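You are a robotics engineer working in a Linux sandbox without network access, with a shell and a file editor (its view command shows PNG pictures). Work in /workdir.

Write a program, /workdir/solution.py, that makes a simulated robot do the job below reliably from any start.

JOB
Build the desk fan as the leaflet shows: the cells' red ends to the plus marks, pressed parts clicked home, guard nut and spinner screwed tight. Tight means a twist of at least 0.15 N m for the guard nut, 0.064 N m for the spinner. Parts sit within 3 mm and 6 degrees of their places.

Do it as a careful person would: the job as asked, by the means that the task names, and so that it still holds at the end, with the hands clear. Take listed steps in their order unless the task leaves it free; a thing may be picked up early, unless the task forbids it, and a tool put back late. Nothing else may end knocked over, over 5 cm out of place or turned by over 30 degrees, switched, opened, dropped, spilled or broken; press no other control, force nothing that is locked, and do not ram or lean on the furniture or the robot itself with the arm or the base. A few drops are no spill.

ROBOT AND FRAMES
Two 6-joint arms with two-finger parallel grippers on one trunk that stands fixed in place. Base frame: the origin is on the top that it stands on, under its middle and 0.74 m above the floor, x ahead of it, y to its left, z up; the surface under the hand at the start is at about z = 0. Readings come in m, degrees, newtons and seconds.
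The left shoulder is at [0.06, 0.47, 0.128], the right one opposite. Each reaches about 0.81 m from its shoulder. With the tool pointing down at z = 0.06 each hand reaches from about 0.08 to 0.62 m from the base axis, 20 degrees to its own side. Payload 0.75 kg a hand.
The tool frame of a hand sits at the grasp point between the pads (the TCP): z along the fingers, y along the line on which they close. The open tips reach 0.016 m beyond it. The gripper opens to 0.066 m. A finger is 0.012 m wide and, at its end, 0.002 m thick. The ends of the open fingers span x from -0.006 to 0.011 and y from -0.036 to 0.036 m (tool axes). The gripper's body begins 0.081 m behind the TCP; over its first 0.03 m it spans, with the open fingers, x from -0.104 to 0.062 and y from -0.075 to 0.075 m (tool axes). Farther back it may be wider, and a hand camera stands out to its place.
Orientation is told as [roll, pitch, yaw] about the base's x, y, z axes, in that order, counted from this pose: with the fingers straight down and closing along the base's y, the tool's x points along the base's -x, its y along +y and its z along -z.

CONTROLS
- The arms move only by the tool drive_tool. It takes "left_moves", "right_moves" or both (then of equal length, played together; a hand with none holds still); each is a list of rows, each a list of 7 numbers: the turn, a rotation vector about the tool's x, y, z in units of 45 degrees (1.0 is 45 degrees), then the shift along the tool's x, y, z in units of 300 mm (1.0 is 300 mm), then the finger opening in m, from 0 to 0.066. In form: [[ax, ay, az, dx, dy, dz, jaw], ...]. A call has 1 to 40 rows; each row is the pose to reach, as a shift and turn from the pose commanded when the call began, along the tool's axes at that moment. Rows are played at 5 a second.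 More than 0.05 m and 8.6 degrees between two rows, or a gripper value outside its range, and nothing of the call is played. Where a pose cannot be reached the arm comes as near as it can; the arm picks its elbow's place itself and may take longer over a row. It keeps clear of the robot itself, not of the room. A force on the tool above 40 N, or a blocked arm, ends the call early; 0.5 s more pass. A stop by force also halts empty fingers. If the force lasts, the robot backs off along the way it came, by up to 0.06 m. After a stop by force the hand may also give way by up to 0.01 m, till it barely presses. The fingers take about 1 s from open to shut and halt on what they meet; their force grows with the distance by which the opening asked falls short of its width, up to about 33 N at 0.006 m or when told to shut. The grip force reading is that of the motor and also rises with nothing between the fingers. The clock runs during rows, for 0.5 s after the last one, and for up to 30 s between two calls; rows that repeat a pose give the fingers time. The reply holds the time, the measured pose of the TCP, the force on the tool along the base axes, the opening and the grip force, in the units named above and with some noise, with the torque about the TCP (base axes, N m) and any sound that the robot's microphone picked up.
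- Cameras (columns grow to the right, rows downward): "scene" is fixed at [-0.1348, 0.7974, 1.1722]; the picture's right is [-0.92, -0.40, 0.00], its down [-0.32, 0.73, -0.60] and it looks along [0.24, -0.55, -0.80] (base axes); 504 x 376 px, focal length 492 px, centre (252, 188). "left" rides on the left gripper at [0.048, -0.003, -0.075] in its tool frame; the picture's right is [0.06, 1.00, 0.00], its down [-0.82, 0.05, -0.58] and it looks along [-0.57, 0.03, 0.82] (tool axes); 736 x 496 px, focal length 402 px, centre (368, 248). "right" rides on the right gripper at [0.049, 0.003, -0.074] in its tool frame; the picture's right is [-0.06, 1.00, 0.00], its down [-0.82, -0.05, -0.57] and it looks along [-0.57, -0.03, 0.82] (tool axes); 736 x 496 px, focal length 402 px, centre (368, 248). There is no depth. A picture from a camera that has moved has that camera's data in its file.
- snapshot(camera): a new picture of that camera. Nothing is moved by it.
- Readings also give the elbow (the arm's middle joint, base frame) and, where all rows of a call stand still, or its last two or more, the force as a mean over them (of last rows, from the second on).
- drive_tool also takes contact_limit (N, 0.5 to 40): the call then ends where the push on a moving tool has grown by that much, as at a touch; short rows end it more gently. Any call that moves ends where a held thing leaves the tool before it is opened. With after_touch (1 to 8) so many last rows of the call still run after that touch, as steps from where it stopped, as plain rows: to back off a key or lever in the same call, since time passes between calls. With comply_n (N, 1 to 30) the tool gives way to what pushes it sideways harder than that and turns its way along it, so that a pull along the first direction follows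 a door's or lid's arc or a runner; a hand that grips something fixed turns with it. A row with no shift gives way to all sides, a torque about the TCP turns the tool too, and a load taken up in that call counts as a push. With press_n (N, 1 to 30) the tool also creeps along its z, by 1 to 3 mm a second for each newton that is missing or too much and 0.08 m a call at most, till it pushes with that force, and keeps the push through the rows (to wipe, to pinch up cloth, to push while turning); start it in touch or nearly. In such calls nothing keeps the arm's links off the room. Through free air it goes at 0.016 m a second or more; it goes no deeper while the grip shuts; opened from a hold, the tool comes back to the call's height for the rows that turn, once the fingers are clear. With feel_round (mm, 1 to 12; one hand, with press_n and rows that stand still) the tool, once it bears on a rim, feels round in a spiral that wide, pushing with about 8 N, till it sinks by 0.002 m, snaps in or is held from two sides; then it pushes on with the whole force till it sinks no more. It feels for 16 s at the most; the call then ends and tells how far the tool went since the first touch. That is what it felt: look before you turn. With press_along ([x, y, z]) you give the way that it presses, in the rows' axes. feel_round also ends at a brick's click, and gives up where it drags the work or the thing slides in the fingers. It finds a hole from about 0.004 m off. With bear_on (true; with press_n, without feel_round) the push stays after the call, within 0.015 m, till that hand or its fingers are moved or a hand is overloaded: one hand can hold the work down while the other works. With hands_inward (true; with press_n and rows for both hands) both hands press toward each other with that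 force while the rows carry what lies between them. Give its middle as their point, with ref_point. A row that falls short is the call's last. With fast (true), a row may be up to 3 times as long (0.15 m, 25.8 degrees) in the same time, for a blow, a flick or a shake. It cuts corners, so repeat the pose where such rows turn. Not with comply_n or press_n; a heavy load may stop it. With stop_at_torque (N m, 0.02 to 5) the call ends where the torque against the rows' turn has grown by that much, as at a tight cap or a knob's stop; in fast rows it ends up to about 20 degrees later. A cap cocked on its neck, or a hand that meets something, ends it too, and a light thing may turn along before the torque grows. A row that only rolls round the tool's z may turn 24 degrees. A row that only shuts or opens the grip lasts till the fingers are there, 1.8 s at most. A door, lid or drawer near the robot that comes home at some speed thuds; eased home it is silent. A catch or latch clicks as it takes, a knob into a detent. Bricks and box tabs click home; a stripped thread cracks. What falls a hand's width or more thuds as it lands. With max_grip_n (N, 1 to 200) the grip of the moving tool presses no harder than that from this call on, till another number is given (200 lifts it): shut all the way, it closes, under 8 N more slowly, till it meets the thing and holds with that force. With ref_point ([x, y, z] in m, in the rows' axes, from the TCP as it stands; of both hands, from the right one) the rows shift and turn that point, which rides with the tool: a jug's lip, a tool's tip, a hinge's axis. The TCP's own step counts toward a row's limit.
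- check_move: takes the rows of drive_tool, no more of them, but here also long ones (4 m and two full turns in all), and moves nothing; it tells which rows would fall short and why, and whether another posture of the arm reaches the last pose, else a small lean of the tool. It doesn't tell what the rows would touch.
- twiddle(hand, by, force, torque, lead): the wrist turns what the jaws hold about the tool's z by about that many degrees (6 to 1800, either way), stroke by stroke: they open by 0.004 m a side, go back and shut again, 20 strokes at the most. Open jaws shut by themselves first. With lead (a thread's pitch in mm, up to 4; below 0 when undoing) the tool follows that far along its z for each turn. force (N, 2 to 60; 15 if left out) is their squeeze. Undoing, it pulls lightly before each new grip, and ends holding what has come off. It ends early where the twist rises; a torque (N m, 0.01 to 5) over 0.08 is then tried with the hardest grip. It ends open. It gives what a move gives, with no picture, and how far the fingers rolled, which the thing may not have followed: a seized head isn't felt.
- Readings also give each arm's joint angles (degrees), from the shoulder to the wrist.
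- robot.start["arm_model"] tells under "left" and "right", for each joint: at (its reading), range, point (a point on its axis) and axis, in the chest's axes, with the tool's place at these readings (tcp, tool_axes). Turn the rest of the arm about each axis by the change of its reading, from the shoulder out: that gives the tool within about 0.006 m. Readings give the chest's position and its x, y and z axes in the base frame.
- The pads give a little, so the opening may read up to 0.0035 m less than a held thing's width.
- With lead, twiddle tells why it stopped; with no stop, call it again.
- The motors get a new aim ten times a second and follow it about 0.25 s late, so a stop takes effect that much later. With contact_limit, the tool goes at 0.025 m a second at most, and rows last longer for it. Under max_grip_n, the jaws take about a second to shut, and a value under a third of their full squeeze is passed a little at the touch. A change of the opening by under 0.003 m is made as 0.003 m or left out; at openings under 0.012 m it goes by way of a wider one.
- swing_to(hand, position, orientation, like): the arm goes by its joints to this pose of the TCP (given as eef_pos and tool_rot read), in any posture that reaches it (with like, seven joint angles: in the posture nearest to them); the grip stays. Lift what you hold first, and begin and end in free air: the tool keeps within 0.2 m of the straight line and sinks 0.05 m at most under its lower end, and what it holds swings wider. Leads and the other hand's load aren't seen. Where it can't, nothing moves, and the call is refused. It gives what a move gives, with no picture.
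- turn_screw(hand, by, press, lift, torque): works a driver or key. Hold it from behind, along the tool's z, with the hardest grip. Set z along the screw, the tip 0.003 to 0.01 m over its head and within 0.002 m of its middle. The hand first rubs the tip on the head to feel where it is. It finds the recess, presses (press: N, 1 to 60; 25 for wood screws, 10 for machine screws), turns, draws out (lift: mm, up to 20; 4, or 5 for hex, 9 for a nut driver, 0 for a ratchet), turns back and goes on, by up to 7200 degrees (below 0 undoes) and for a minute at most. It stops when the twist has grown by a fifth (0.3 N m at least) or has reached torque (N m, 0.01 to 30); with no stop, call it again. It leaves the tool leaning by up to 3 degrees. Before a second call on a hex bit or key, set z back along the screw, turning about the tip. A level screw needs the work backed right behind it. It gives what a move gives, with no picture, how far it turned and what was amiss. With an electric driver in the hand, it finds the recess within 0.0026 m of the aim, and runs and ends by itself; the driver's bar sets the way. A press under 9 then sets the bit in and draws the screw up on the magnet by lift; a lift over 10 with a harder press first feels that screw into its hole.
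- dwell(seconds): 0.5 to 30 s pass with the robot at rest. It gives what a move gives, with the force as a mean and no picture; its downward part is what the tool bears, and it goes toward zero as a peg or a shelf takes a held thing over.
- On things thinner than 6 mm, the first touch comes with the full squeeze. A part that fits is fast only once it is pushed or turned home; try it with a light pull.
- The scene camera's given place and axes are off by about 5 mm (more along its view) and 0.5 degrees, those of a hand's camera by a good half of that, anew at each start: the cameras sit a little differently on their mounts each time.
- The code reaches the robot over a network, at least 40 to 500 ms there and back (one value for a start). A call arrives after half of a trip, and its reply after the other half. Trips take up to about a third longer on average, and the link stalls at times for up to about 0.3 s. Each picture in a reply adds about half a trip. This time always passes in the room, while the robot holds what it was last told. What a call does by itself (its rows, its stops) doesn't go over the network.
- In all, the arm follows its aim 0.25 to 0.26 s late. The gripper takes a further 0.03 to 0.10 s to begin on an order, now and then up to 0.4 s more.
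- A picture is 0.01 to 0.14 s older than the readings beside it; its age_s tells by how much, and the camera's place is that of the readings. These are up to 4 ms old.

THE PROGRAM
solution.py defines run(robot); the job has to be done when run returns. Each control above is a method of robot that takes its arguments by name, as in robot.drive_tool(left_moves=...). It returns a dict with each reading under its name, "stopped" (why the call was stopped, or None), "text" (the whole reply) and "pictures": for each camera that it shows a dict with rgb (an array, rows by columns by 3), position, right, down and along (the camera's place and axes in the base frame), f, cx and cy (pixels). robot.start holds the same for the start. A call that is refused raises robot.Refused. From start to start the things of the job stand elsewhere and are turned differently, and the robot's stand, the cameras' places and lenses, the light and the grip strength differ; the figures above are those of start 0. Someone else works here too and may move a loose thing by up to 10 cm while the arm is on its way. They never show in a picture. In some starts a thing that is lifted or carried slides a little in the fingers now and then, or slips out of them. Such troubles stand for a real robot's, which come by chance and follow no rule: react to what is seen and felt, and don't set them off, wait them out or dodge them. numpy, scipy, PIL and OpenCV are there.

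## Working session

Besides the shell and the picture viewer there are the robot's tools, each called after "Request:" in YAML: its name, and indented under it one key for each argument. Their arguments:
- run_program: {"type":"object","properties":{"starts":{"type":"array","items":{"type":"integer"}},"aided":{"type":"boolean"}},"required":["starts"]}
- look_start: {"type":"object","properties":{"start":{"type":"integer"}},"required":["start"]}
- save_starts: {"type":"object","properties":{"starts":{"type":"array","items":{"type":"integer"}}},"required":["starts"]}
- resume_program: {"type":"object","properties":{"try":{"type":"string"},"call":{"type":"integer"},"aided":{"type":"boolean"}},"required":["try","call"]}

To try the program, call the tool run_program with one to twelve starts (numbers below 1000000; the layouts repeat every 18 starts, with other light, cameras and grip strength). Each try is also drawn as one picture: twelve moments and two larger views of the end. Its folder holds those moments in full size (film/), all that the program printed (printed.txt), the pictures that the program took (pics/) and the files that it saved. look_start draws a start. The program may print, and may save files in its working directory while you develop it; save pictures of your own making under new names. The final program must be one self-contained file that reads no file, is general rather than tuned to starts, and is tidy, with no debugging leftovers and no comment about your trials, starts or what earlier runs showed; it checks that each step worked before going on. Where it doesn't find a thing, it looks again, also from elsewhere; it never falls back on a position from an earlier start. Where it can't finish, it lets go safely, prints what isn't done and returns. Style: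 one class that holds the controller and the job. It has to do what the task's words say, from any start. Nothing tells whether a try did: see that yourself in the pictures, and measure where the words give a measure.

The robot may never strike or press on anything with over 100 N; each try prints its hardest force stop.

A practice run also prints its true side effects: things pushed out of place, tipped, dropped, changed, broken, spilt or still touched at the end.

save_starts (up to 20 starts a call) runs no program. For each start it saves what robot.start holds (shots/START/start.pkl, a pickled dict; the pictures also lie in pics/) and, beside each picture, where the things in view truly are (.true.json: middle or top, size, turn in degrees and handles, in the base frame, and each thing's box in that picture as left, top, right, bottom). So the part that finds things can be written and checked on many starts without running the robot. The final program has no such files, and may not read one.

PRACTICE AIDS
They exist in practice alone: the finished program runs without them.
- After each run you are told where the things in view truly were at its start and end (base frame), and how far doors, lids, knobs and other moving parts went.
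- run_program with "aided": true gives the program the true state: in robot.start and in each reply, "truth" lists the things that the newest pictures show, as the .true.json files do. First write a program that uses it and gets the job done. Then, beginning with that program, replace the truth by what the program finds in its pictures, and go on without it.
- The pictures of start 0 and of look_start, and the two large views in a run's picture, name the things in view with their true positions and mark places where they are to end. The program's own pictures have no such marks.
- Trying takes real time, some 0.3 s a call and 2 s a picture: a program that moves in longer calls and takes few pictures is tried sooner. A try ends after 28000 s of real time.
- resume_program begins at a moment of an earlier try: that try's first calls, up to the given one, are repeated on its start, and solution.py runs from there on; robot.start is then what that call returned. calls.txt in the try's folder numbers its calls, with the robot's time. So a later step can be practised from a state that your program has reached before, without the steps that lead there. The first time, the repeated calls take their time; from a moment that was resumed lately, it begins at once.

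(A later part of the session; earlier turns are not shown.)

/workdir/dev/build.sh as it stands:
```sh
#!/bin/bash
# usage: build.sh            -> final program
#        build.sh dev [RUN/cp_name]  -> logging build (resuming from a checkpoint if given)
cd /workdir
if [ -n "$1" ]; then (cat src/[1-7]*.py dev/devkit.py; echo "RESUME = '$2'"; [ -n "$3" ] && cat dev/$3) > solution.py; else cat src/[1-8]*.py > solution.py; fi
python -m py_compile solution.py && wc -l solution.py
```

```bash
cd /workdir; tail -n +291 src/70_job.py; cat src/80_run.py
```

```text
                    break
            if not found:
                self.find_fan()
            elif found.count > 25 and found.share > 0.6:
                part.pose = keyed(view, part.kind, part.pose)
                miss = twist_of(inverse(raised(self.place_of(part), part.rise)) @ part.pose)
                if (norm(miss[:2]) < 2 and -4 < miss[2] < 2.2 and norm(miss[3:5]) < 3.5 + 2 * part.rise * part.kind.clicks
                        and (part.kind.period != 180 or abs(miss[5]) < 4)):
                    return True
                askew.append(part.pose)
                if len(askew) == 2:
                    break
        if not askew:
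            self.lose(part, "is not in its place")
        part.pose = askew[-1]
        return False

    def verify(self, arm, part):
        """A part that does not sit at its place is no longer counted to the fan."""
        if not self.seated(arm, part) or part.stuck:
            self.fan = [p for p in self.fan if p is not part]
            raise Setback(f"the {part.name} sits askew")

    def twist(self, arm):
        """The torque in N m that holds the wrist back, its own friction included."""
        return -self.read_tool(arm.name)[:3, 2] @ self.reply[arm.name + "_moment"]

    def nudge(self, arm):
        self.roll(arm, 3)
        return self.twist(arm)

    def screw_grip(self, arm, part):
        """The upright tool on the part's axis, its wrist turned back for a stroke."""
        tool = raised(self.place_of(part), part.rise + part.kind.grips[0].tips[2, 3] + TIPS[2, 3]) @ DOWN
        return tool @ rot_z(STROKE[0] - solve(arm.name, tool)[5])

    def stroke(self, arm, part, friction):
        """Turns the gripped part as far as the wrist goes, and tells whether it has come tight.

        Pressing down keeps the foot from turning along."""
        needed = friction + part.kind.thread[1]
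        while self.read_joints(arm)[5] < STROKE[1] - 5:
            self.push(arm, 6)
            free = self.roll(arm, STROKE[1] - self.read_joints(arm)[5], pace=8, stop_at_torque=0.04)
            if free and self.twist(arm) < friction + 0.05:
                break
            self.push(arm, 9)
            twists = [0.0]
            while len(twists) < 9 or (twists[-1] > needed - 0.05 and self.read_joints(arm)[5] < JOINT_RANGE[1, 5]):
                twists.append(self.nudge(arm))
                if min(twists[-2:]) > needed:
                    return True
        return False

    def screw(self, part):
        """Turns a threaded part down, stroke by stroke, until it is tight on its seat."""
        arm = max(self.free_arms(part.pose[:3, 3]), key=lambda arm: slack(arm, self.screw_grip(arm, part)) - 5 * arm.parked)
        wide, friction = part.kind.grips[0].width + part.kind.opening - 1, None
        arm.jaw = wide
        self.travel(arm, raised(self.screw_grip(arm, part), 25))
        for _ in range(14):
            if self.watch_fan(self.look(arm), part).share > 0.6:
                part.rise = max((part.rise + part.pose[2, 3] - self.fitted("pod")[0].pose[2, 3]
                                 + self.fitted("pod")[0].seat[2, 3] - part.seat[2, 3]) / 2, 0)
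            self.sink(arm, self.screw_grip(arm, part))
            self.set_jaw(arm, 0)
            self.push(arm, 3)
            if abs(self.gap(arm) + 1.5 - part.kind.grips[0].width) > 3:
                self.set_jaw(arm, wide)
                self.verify(arm, part)
                raise Setback(f"the fingers have not got hold of the {part.name}")
            if friction is None:
                self.push(arm, 9)
                friction = min(np.median([self.nudge(arm) for _ in range(5)]), 0.15)
            tight = self.stroke(arm, part, friction)
            part.rise = max(part.rise - (self.read_joints(arm)[5] - STROKE[0]) / 360 * part.kind.thread[0], 0)
            self.push(arm, 0)
            self.set_jaw(arm, wide)
            self.glide(arm, raised(self.tool(arm), 5), free=False)
            if tight:
                break
            self.roll(arm, STROKE[0] - self.read_joints(arm)[5])
        else:
            raise Setback(f"the {part.name} does not come tight")
        part.rise = 0.0
        self.rise(arm, 40)
        self.verify(arm, part)

    def clicks_due(self):
        return sum(part.kind.clicks for part in self.fan) - self.clicks

    def press(self, part):
        """Sets the finger tips on a part and presses on it until nothing is left to click home, or it is felt to be stuck."""
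        def tool(arm, up=0):
            top = raised(self.place_of(part), part.kind.top[1] + up) @ rot_z(part.kind.top[2])
            facing = wrap(bearing(top[:3, 3] - SHOULDERS[arm.name]) - yaw_of(top))
            return top @ rot_z(180 * (abs(facing) > 90) if part.kind.period else facing) @ DOWN @ inverse(TIPS)

        arm = max(self.arms, key=lambda arm: min(slack(arm, tool(arm, 25)), 10) - arm.parked)
        arm.jaw = part.kind.top[0]
        self.travel(arm, tool(arm, 25))
        self.watch_fan(self.look(arm))
        self.sink(arm, tool(arm, 3 + 1.5 * part.rise))
        self.creep(arm, tool(arm, part.rise - 0.5), free=False)
        lowest = np.inf
        for force in np.arange(4, 19 if part.kind.spring else 32, 4.5):
            if self.clicks_due() <= 0 or not self.push(arm, force, tool(arm)):
                break
            lowest = min(lowest, self.miss(arm, tool(arm))[2])
        part.stuck = self.clicks_due() > 0 and part.kind.clicks and lowest > 3
        self.push(arm, 0)
        self.rise(arm, 30)
        part.rise = 0.0

    def stances(self, clip):
        """The level poses, as seen from the clip's place, that have one finger tip over the clip and one under its ear."""
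        place, guard = self.place_of(clip), self.fitted("back guard")[0]
        things = self.loose() + self.fixtures
        for arm, heading, flip in product(self.arms, range(0, 360, 5), (90, -90)):
            stance = shift(z=3) @ rot_z(heading) @ rot_y(90) @ rot_z(flip) @ shift(z=1.5) @ inverse(TIPS)
            tools = [place @ stance @ shift(z=-back) for back in (0, 50)]
            reach = min(slack(arm, tool, LEVEL_RANGE) for tool in tools)
            if reach > 0:
                balls = hand_balls(PINCH_GAP)
                beside = (distances(guard.kind.blocks[:1], guard.pose, carry(tools[0], balls[:, :3]) * (1, 1, 0)) - balls[:, 3]).min()
                room = min(self.clearance(tool, PINCH_GAP, things) for tool in tools)
                yield min(reach, 10) + 4 * min(beside, 5) + min(room, 30), arm, stance

    def pinch(self, clip):
        """Squeezes a clip home between the fingers. A push from above would lever the pod out or tip the fan."""
        _, arm, stance = max(self.stances(clip), key=lambda option: option[0])

        def tool(back):
            return self.place_of(clip) @ stance @ shift(z=-back)

        arm.jaw = PINCH_GAP
        self.travel(arm, tool(50))
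        for back in (20, 0):
            self.watch_fan(self.look(arm))
            self.glide(arm, tool(back))
            for _ in range(6):
                if norm(self.miss(arm, tool(back))) > 0.7:
                    self.trim(arm, tool(back), movers=(0, 3, 4))
        self.set_jaw(arm, 0)
        self.play(arm, [arm.aim] * 3)
        self.set_jaw(arm, PINCH_GAP)
        self.glide(arm, tool(50), speed=20)
        clip.rise = 0.0

    def make_fast(self):
        """Presses the newest part home, and whatever may have come apart, until every click has been heard."""
        newest = self.fan[-1]
        axial = [p for p in self.fan[1:] if norm((p.seat - on_axis(0))[:2, 3]) < 1][-1:]
        for part in [newest] + [p for p in axial + self.fitted("clip") if p is not newest]:
            if self.clicks_due() > 0:
                (self.pinch if part.name == "clip" else self.press)(part)
        if self.clicks_due() > 0:
            self.verify(self.free_arms(newest.pose[:3, 3])[0], newest)
        self.clicks += self.clicks_due()

    # ------------------------------------------------------------ the steps

    def survey(self):
        """Finds the parts, the leaflet and what else is on the mat, and calibrates the arms on the way."""
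        sweeps = [self.sweep(arm, DETOURS[self.sweeps % len(DETOURS)]) for arm in self.arms]
        views, self.sweeps = sweeps[0] + sweeps[1], self.sweeps + 1
        for view in sweeps[0][:2] + sweeps[1][:2]:
            self.sight_fingers(view)
        self.recalibrate(views)
        for names in (["foot"], ["back guard", "front guard", "propeller"], ["pod", "yoke", "lid", "cell", "cap"],
                      ["nut", "spinner", "knob", "clip"]):
            self.take_stock(views, self.missing(names))
        if self.missing():
            raise Setback("not found: " + ", ".join(self.missing()))
        bare, covered = np.any([read_mat(view, self.parts) for view in views], axis=0)
        self.fixtures, leaflet = find_fixtures(covered & ~bare), find_leaflet(covered & ~bare)
        if leaflet:
            self.walls = [wedge(*leaflet), np.array([[-1, 0, 0, leaflet[0] + 185]])]

    def choose_site(self):
        """Where to build: in reach of both hands, with the guards' ears pointing ahead, and with little in the way."""
        options = []
        for x, y, yaw in product(range(220, 291, 10), range(-30, 41, 5), (180, 0)):
            site = shift(x, y) @ rot_z(yaw) @ inverse(on_axis(0))
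            far = max(norm(shoulder[:2] - (x, y)) for shoulder in SHOULDERS.values())
            if far < 532:
                room = min([apart(imagined("foot", site), fixture) for fixture in self.fixtures] + [8])
                moves = sum(1 + p.kind.radius / 30 for p in self.parts if p.name != "foot" and self.hinders(p, site))
                options.append((moves - 3 * room + norm(IDEAL_AXIS - (x, y)) / 25 + (yaw == 0), site))
        return min(options, key=lambda option: option[0])[1]

    def find_lane(self, foot):
        """The poses through which the foot slides toward the site for as long as it is too far out to be lifted."""
        lane, step = [foot.pose], shift(*10 * unit(((self.site - foot.pose) @ on_axis(0))[:3, 3]))
        while (min(from_base(arm, lane[-1] @ on_axis(0)) for arm in self.arms) > LIFTING_REACH and len(lane) < 20
               and all(apart(imagined("foot", step @ lane[-1]), fixture) > 4 for fixture in self.fixtures)):
            lane.append(step @ lane[-1])
        return lane * (len(lane) > 1)

    def place_foot(self):
        """Clears the site, stands the foot on it, and calibrates both arms closely there."""
        foot = next(p for p in self.parts if p.name == "foot")
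        if self.site is None:
            self.site = self.choose_site()
        if self.fan:
            self.fan, foot.pose, foot.spot = [], upright(foot.pose), SimpleNamespace(pose=upright(foot.pose))
            for part in self.parts:
                part.seat = None
        self.lane = self.find_lane(foot)
        for part in sorted(self.parts, key=lambda part: not self.holder(part)):
            if self.holder(part) or (part is not foot and (fallen(part.pose) or self.hinders(part, self.site))):
                self.relocate(part)
        if not alike(foot, self.site, 8, 6):
            self.relocate(foot)
        if not alike(foot, self.site, 15, 10):
            raise Setback("the foot has not got to the site")
        for arm in sorted(self.arms, key=lambda arm: arm.parked):
            finds = [self.sight(view, foot, 40) for view in self.look_round(arm, foot.pose[:3, 3], 190)]
            if sum(found.good and alike(foot, found.pose, 8, 3) for found in finds) < 2:
                self.lose(foot, "is not on the site")
            self.note(foot, finds)
        self.recalibrate()
        foot.seat, self.lane = np.eye(4), []
        self.fan.append(foot)

    def fetch(self, name, seat):
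        """Brings a part of that kind to the seat. One that an earlier try has left askew or in the hand is gripped anew."""
        goal = self.fan[0].pose @ seat
        part = min((p for p in self.parts if p.name == name and all(p is not q for q in self.fan)),
                   key=lambda p: norm((p.pose - goal)[:2, 3]) * (not self.holder(p)))
        if part.seat is None and part.kind.period == 360 and alike(part, goal, 4, 5) and not self.holder(part):
            part.seat, part.rise = seat, part.kind.perch
        if not (self.holder(part) or part.seat is None or part.stuck) and self.seated(self.free_arms(goal[:3, 3])[0], part):
            self.fan.append(part)
            return
        if self.holder(part) or part.seat is not None or fallen(part.pose) or not self.take(part, [goal]):
            self.relocate(part)
        arm = self.take(part, [goal])
        if arm is None:
            raise Setback(f"no grip takes the {name} to its place")
        self.approach(arm, seat)
        self.insert(arm)

    def install(self, name, index):
        """Fits a part and makes it fast. A bare foot that has been moved goes back to the site first."""
        if len(self.fan) < 2 and not (self.fan and alike(self.fan[0], self.site, 18, 12)):
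            self.place_foot()
        if len(self.fitted(name)) <= index:
            self.fetch(name, KIT[name].seats[index])
        if KIT[name].thread:
            self.screw(self.fan[-1])
        self.make_fast()

    def recover(self, attempt):
        """Gets the hands clear after a setback, and finds what has been lost."""
        for arm in self.arms:
            if not arm.parked and self.tool(arm)[2, 3] < 210:
                if not arm.part:
                    self.set_jaw(arm, self.gap(arm) + 6)
                with suppress(Setback):
                    self.rise(arm, 30)
        if self.last_seen is not None and self.missing():
            self.search(300 if attempt % 2 else 200)

    def persist(self, label, method, *arguments):
        self.tried, self.holdups, last_sweep = [], 0, self.sweeps + len(DETOURS)
        for attempt in takewhile(lambda _: self.sweeps < last_sweep, range(12)):
            try:
                if attempt:
                    self.recover(attempt)
                getattr(self, method)(*arguments)
                return True
            except (Setback, self.robot.Refused) as trouble:
                print(f"Trouble with {label}: {trouble}.")
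        return False

    def build(self):
        while self.steps and self.persist(*self.steps[0]):
            self.steps.pop(0)
        for arm in self.arms:
            for _ in range(3):
                with suppress(Setback, self.robot.Refused):
                    if arm.part:
                        self.relocate(arm.part)
                    self.park(arm)
        print("Not done: " + ", ".join(step[0] for step in self.steps) + "." if self.steps else "The fan is built.")

def run(robot):
    FanBuilder(robot).build()
```

```bash
cd /workdir; dev/build.sh; awk 'length>120 {print FILENAME":"FNR": "length}' src/*.py | wc -l; for f in src/*.py; do awk -v f=$f 'length>120 {print f":"FNR": "$0}' $f; done
cat > dev/lint.py <<'E'
import ast,re,collections,sys
src=open('/workdir/solution.py').read(); t=ast.parse(src)
names=collections.Counter()
for n in ast.walk(t):
    if isinstance(n,ast.Name) and isinstance(n.ctx,ast.Load): names[n.id]+=1
    if isinstance(n,ast.Attribute) and isinstance(n.ctx,ast.Load): names[n.attr]+=1
    if isinstance(n,ast.Constant) and isinstance(n.value,str): names[n.value]+=1
for n in ast.walk(t):
    if isinstance(n,(ast.FunctionDef,ast.ClassDef)) and not names[n.name]: print('unused def',n.name)
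    if isinstance(n,(ast.Import,ast.ImportFrom)):
        for a in n.names:
            if not names[a.asname or a.name]: print('unused import',a.name)
    if isinstance(n,ast.Attribute) and isinstance(n.ctx,ast.Store) and not names[n.attr]: print('unused attr',n.attr,n.lineno)
    if isinstance(n,ast.Call) and getattr(n.func,'id','')=='SimpleNamespace':
        for k in n.keywords:
            if not any(isinstance(m,ast.Attribute) and m.attr==k.arg and isinstance(m.ctx,ast.Load) for m in ast.walk(t)): print('unused field',k.arg,n.lineno)
for n in t.body:
    if isinstance(n,ast.Assign):
        for m in ast.walk(n.targets[0]):
            if isinstance(m,ast.Name) and isinstance(m.ctx,ast.Store) and not names[m.id]: print('unused const',m.id)
for f in ast.walk(t):
    if isinstance(f,ast.FunctionDef):
        loads={m.id for m in ast.walk(f) if isinstance(m,ast.Name) and isinstance(m.ctx,ast.Load)}
        for m in ast.walk(f):
            if isinstance(m,ast.Name) and isinstance(m.ctx,ast.Store) and m.id not in loads and m.id!='_': print('unused local',f.name,m.id)
        for a in f.args.args:
            if a.arg not in loads and a.arg!='self': print('unused arg',f.name,a.arg)
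        if 'self' in [a.arg for a in f.args.args] and 'self' not in loads: print('no self use',f.name)
E
python dev/lint.py
```

```text
2453 solution.py
39
src/30_parts.py:204:                  [shift(0, -43.5, 11), shift(0, -16.5, 11)], 11, (40, 18, 90), clicks=True, force=15, spring=0.9, stall=3.5,
src/30_parts.py:206:                  rescues=[hold for x in (-22, -12, 12, 22) for hold in grips(18.2, 7, at=(x, 0), cost=abs(x) / 6, lift=-3)]),
src/40_vision.py:221:     for colour, heading, (x, y) in zip(samples.colours[index], headings, ((samples.pixels[index] + 0.5) / scale).astype(int)):
src/45_search.py:134:     fits = [settle(view, sort, item, others) for worth, item in starts[:4 if sort.period == 360 else 2] if worth > least]
src/45_search.py:202:     spots = [pixels_in_view(view, carry(t @ shift(z=sort.height * (facing > 0)), circle(radius))) for radius in (1, 4.8)]
src/45_search.py:316:     count, labels, stats, _ = cv2.connectedComponentsWithStats(cv2.morphologyEx(np.uint8(covered), cv2.MORPH_OPEN, np.ones((5, 5))))
src/45_search.py:321:             fixtures.append(obstacle(np.array([block(*(np.array(size) + CELL) / 2, 12)]), shift(*middle) @ rot_z(angle)))
src/50_arm.py:115:     return [np.array([np.interp(m, marks, joint) for joint in path.T]) for m in np.cumsum(rates) / rates.sum() * marks[-1]]
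src/50_arm.py:142:         for corners in (finger_corners(gap, s, TIPS[2, 3]) + finger_corners(gap, s, -43), finger_corners(gap, s, -32) + root):
src/50_arm.py:175:     return SimpleNamespace(arm=view.arm, joints=view.joints, relative=relative, known=soften @ known, pull=soften @ pull,
src/50_arm.py:197:             add(start[id(arm)] + np.arange(12), np.eye(12), np.diag(OFFSET_SIGMAS ** -2), -arm.offsets / OFFSET_SIGMAS ** 2)
src/50_arm.py:209:                 where, index, slopes = s.spot.pose, np.r_[index, start[id(s.spot)] + np.arange(6)], np.c_[slopes, np.eye(6)]
src/60_builder.py:3: STAND = np.array([disc(52, 900)] + [disc(r, top, at[:2]) for at in SHOULDERS.values() for r, top in ((108, 80), (80, 190))])
src/60_builder.py:19: # Farther from the shoulder than this the foot is too heavy to lift; with a straighter elbow, friction reads as an overload.
src/60_builder.py:292:         """How good the lowest clear way up, over and down is, and its legs. The robot itself looks out for its stand."""
src/60_builder.py:306:         """Goes to a pose, the other arm being out of the way. Where it is tight, or after a holdup, it goes round by its own side."""
src/60_builder.py:368:             tools = [plane @ rot_y(-pitch - more) @ rot_z(arm.side * yaw) @ DOWN @ rot_y(lean) for more in (0, 10, 20, 30, -10)]
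src/60_builder.py:458:         finds = {name: find_lying(views, KIT[name], self.suspected(views, name) + [point], self.standing(), self.fixtures)
src/60_builder.py:521:                 others = [self.sight_held(view, TIPS @ from_twist(spread * np.array([x, 0, z, 0, turn, 0])) @ inverse(TIPS) @ arm.grip,
src/60_builder.py:547:         ties = [tie(None, view, view.read, view.sigmas), tie(None, bodies[0], upright(parts[0].pose), (1, 1, 0.3, 0.1, 0.1, 1.5))]
src/60_builder.py:550:             play = (3, 3, 2, 3, 3, 6) if part is doubtful else (0.15,) * 6 if part.kind.clicks else (0.5, 0.5, 0.5, 0.4, 0.4, 0.8)
src/70_job.py:12:         grasp = raised(hold.tips, hold.lift * abs(np.sin(np.radians(lean)))) @ rot_y(lean) @ shift(z=hold.depth) @ inverse(TIPS)
src/70_job.py:37:             if reach > spare and tilt_of(tool) > MOST_SLANTED + 5 * spare and self.clearance(tool, gap, things) > 1 + spare:
src/70_job.py:39:                 options.append((min(reach, 12) + min(room, 6) - abs(solve(arm.name, tool)[5]) / 60 - awkward(tool), turn))
src/70_job.py:43:         """The best hand and grip to take the part to one of the goals. The fingers point down as far as can be at both ends."""
src/70_job.py:60:         """Picks the part up so that it can be brought to one of the goals. Returns the arm, or None if no grip serves."""
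src/70_job.py:137:         """Some clear places for the part, near it and within easy reach. After a holdup, the farthest ahead come first."""
src/70_job.py:155:         """The strokes of shut fingers that slide a part clear of what it lies against: (worth, arm, start, end, move)."""
src/70_job.py:158:             course = shift(*middle[:2], min(middle[2], 9)) @ rot_z(heading + yaw_of(self.fan[0].pose if self.fan else part.pose))
src/70_job.py:160:             rooms = np.array([min(distances(t.kind.blocks, t.pose, points + move).min() for t in things) for move in moves])
src/70_job.py:165:                     tools = [course @ shift(back + x, aside) @ rot_z(turn) @ DOWN @ inverse(TIPS) for x in np.linspace(-12, 10 * far, 5)]
src/70_job.py:286:         for view in chain([self.look(arm)], self.look_round(arm, carry(self.place_of(part), part.kind.shape.middle), 200)):
src/70_job.py:297:                 if (norm(miss[:2]) < 2 and -4 < miss[2] < 2.2 and norm(miss[3:5]) < 3.5 + 2 * part.rise * part.kind.clicks
src/70_job.py:347:         arm = max(self.free_arms(part.pose[:3, 3]), key=lambda arm: slack(arm, self.screw_grip(arm, part)) - 5 * arm.parked)
src/70_job.py:383:         """Sets the finger tips on a part and presses on it until nothing is left to click home, or it is felt to be stuck."""
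src/70_job.py:406:         """The level poses, as seen from the clip's place, that have one finger tip over the clip and one under its ear."""
src/70_job.py:415:                 beside = (distances(guard.kind.blocks[:1], guard.pose, carry(tools[0], balls[:, :3]) * (1, 1, 0)) - balls[:, 3]).min()
src/70_job.py:517:         """Brings a part of that kind to the seat. One that an earlier try has left askew or in the hand is gripped anew."""
src/70_job.py:523:         if not (self.holder(part) or part.seat is None or part.stuck) and self.seated(self.free_arms(goal[:3, 3])[0], part):
unused def rot_x
unused def run
unused def __init__
unused field seen 512
unused local find_fixtures stats
no self use rows
no self use lifted
no self use orient
no self use sight_held
```

```bash
cd /workdir; cat dev/ed.py; wc -l dev/devkit.py; grep -n "def \|class " dev/devkit.py | head -40; cat dev/summ.sh
```

```text
def sub(path, old, new, count=1):
    path='/workdir/'+{'A':'src/50_arm.py','B':'src/60_builder.py','J':'src/70_job.py','P':'src/30_parts.py','D':'dev/devkit.py','G':'src/10_geometry.py','V':'src/40_vision.py','S':'src/45_search.py'}.get(path,path)
    s=open(path).read()
    assert old in s, (path, old)
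    s=s.replace(old,new) if count==0 else s.replace(old,new,count)
    open(path,'w').write(s)
127 dev/devkit.py
7:def tp(t): return shift(t['centre'][0]*1000, t['centre'][1]*1000, 0) @ rot_z(t['yaw'])
8:class Spy:
9:    def __init__(s, robot): s._r = robot; s.start = robot.start; s.Refused = robot.Refused; s.n = 0; s.shot = None; s.log = []
10:    def __getattr__(s, name):
11:        def f(**kw):
21:class Dev(FanBuilder):
23:    def __init__(s, robot, resume=None):
27:    def look(s, arm):
33:    def say(s, *a): print('[%d t%.0f r%.0f p%d]' % (s.robot.n, s.reply['clock'], time.time() - s.t0, s.shots), *[round(float(x), 2) if isinstance(x, float) else x for x in a], file=OUT, flush=True)
34:    def checkpoint(s, name):
40:    def restore(s, path):
44:    def persist(s, label, method, *a):
46:    def recover(s, attempt): s.say('RECOVER after', s.why); return super().recover(attempt)
47:    def true_pose(s, part):
50:    def truths(s):
54:    def survey(s):
56:    def choose_site(s):
58:    def recalibrate(s, views=()):
61:    def take_stock(s, views, names):
64:    def choose(s, part, goals):
67:    def sight(s, view, thing, reach=0):
71:    def measure_grip(s, view, again=True):
74:    def sight_fan(s, view, doubtful=None):
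77:        def spy(*a, **k): got.append(keep(*a, **k)); return got[-1]
85:    def offs(s, arm):
88:    def sink(s, arm, goal, **k):
91:    def creep(s, arm, goal, free=True):
95:    def push(s, arm, force, over=None):
100:    def twist(s, arm):
104:    def stroke(s, arm, part, friction):
106:    def press(s, part): s.say('press', part.name, s.clicks_due()); super().press(part); s.say('pressed', s.clicks_due())
107:    def pinch(s, part): s.say('pinch', s.clicks_due()); s.detail = True; super().pinch(part); s.detail = False; s.say('pinched', s.clicks_due())
108:    def trim(s, arm, goal, movers=(0, 4), free=True):
112:    def set_jaw(s, arm, width):
115:    def make_room(s, part): s.say('ROOM for', part.name, part.pose[:3, 3].round()); super().make_room(part)
116:    def meets_itself(s, arm, tool, gap):
121:def _note(e, *a): _init(e, *a); Dev.why = a[0]; print('   SETBACK', a[0], file=OUT, flush=True)
123:def run(robot):
#!/bin/bash
# summ.sh RUN : short account of each start of a run
cd /workdir/runs
for d in $1*; do echo "== $d"; grep -E "SETBACK|Traceback|Error|END|REFUSED|pop|thud|crack|site |stopped|stock" $d/dev.txt | cut -c1-${2:-150} | head -${3:-25}; done
```

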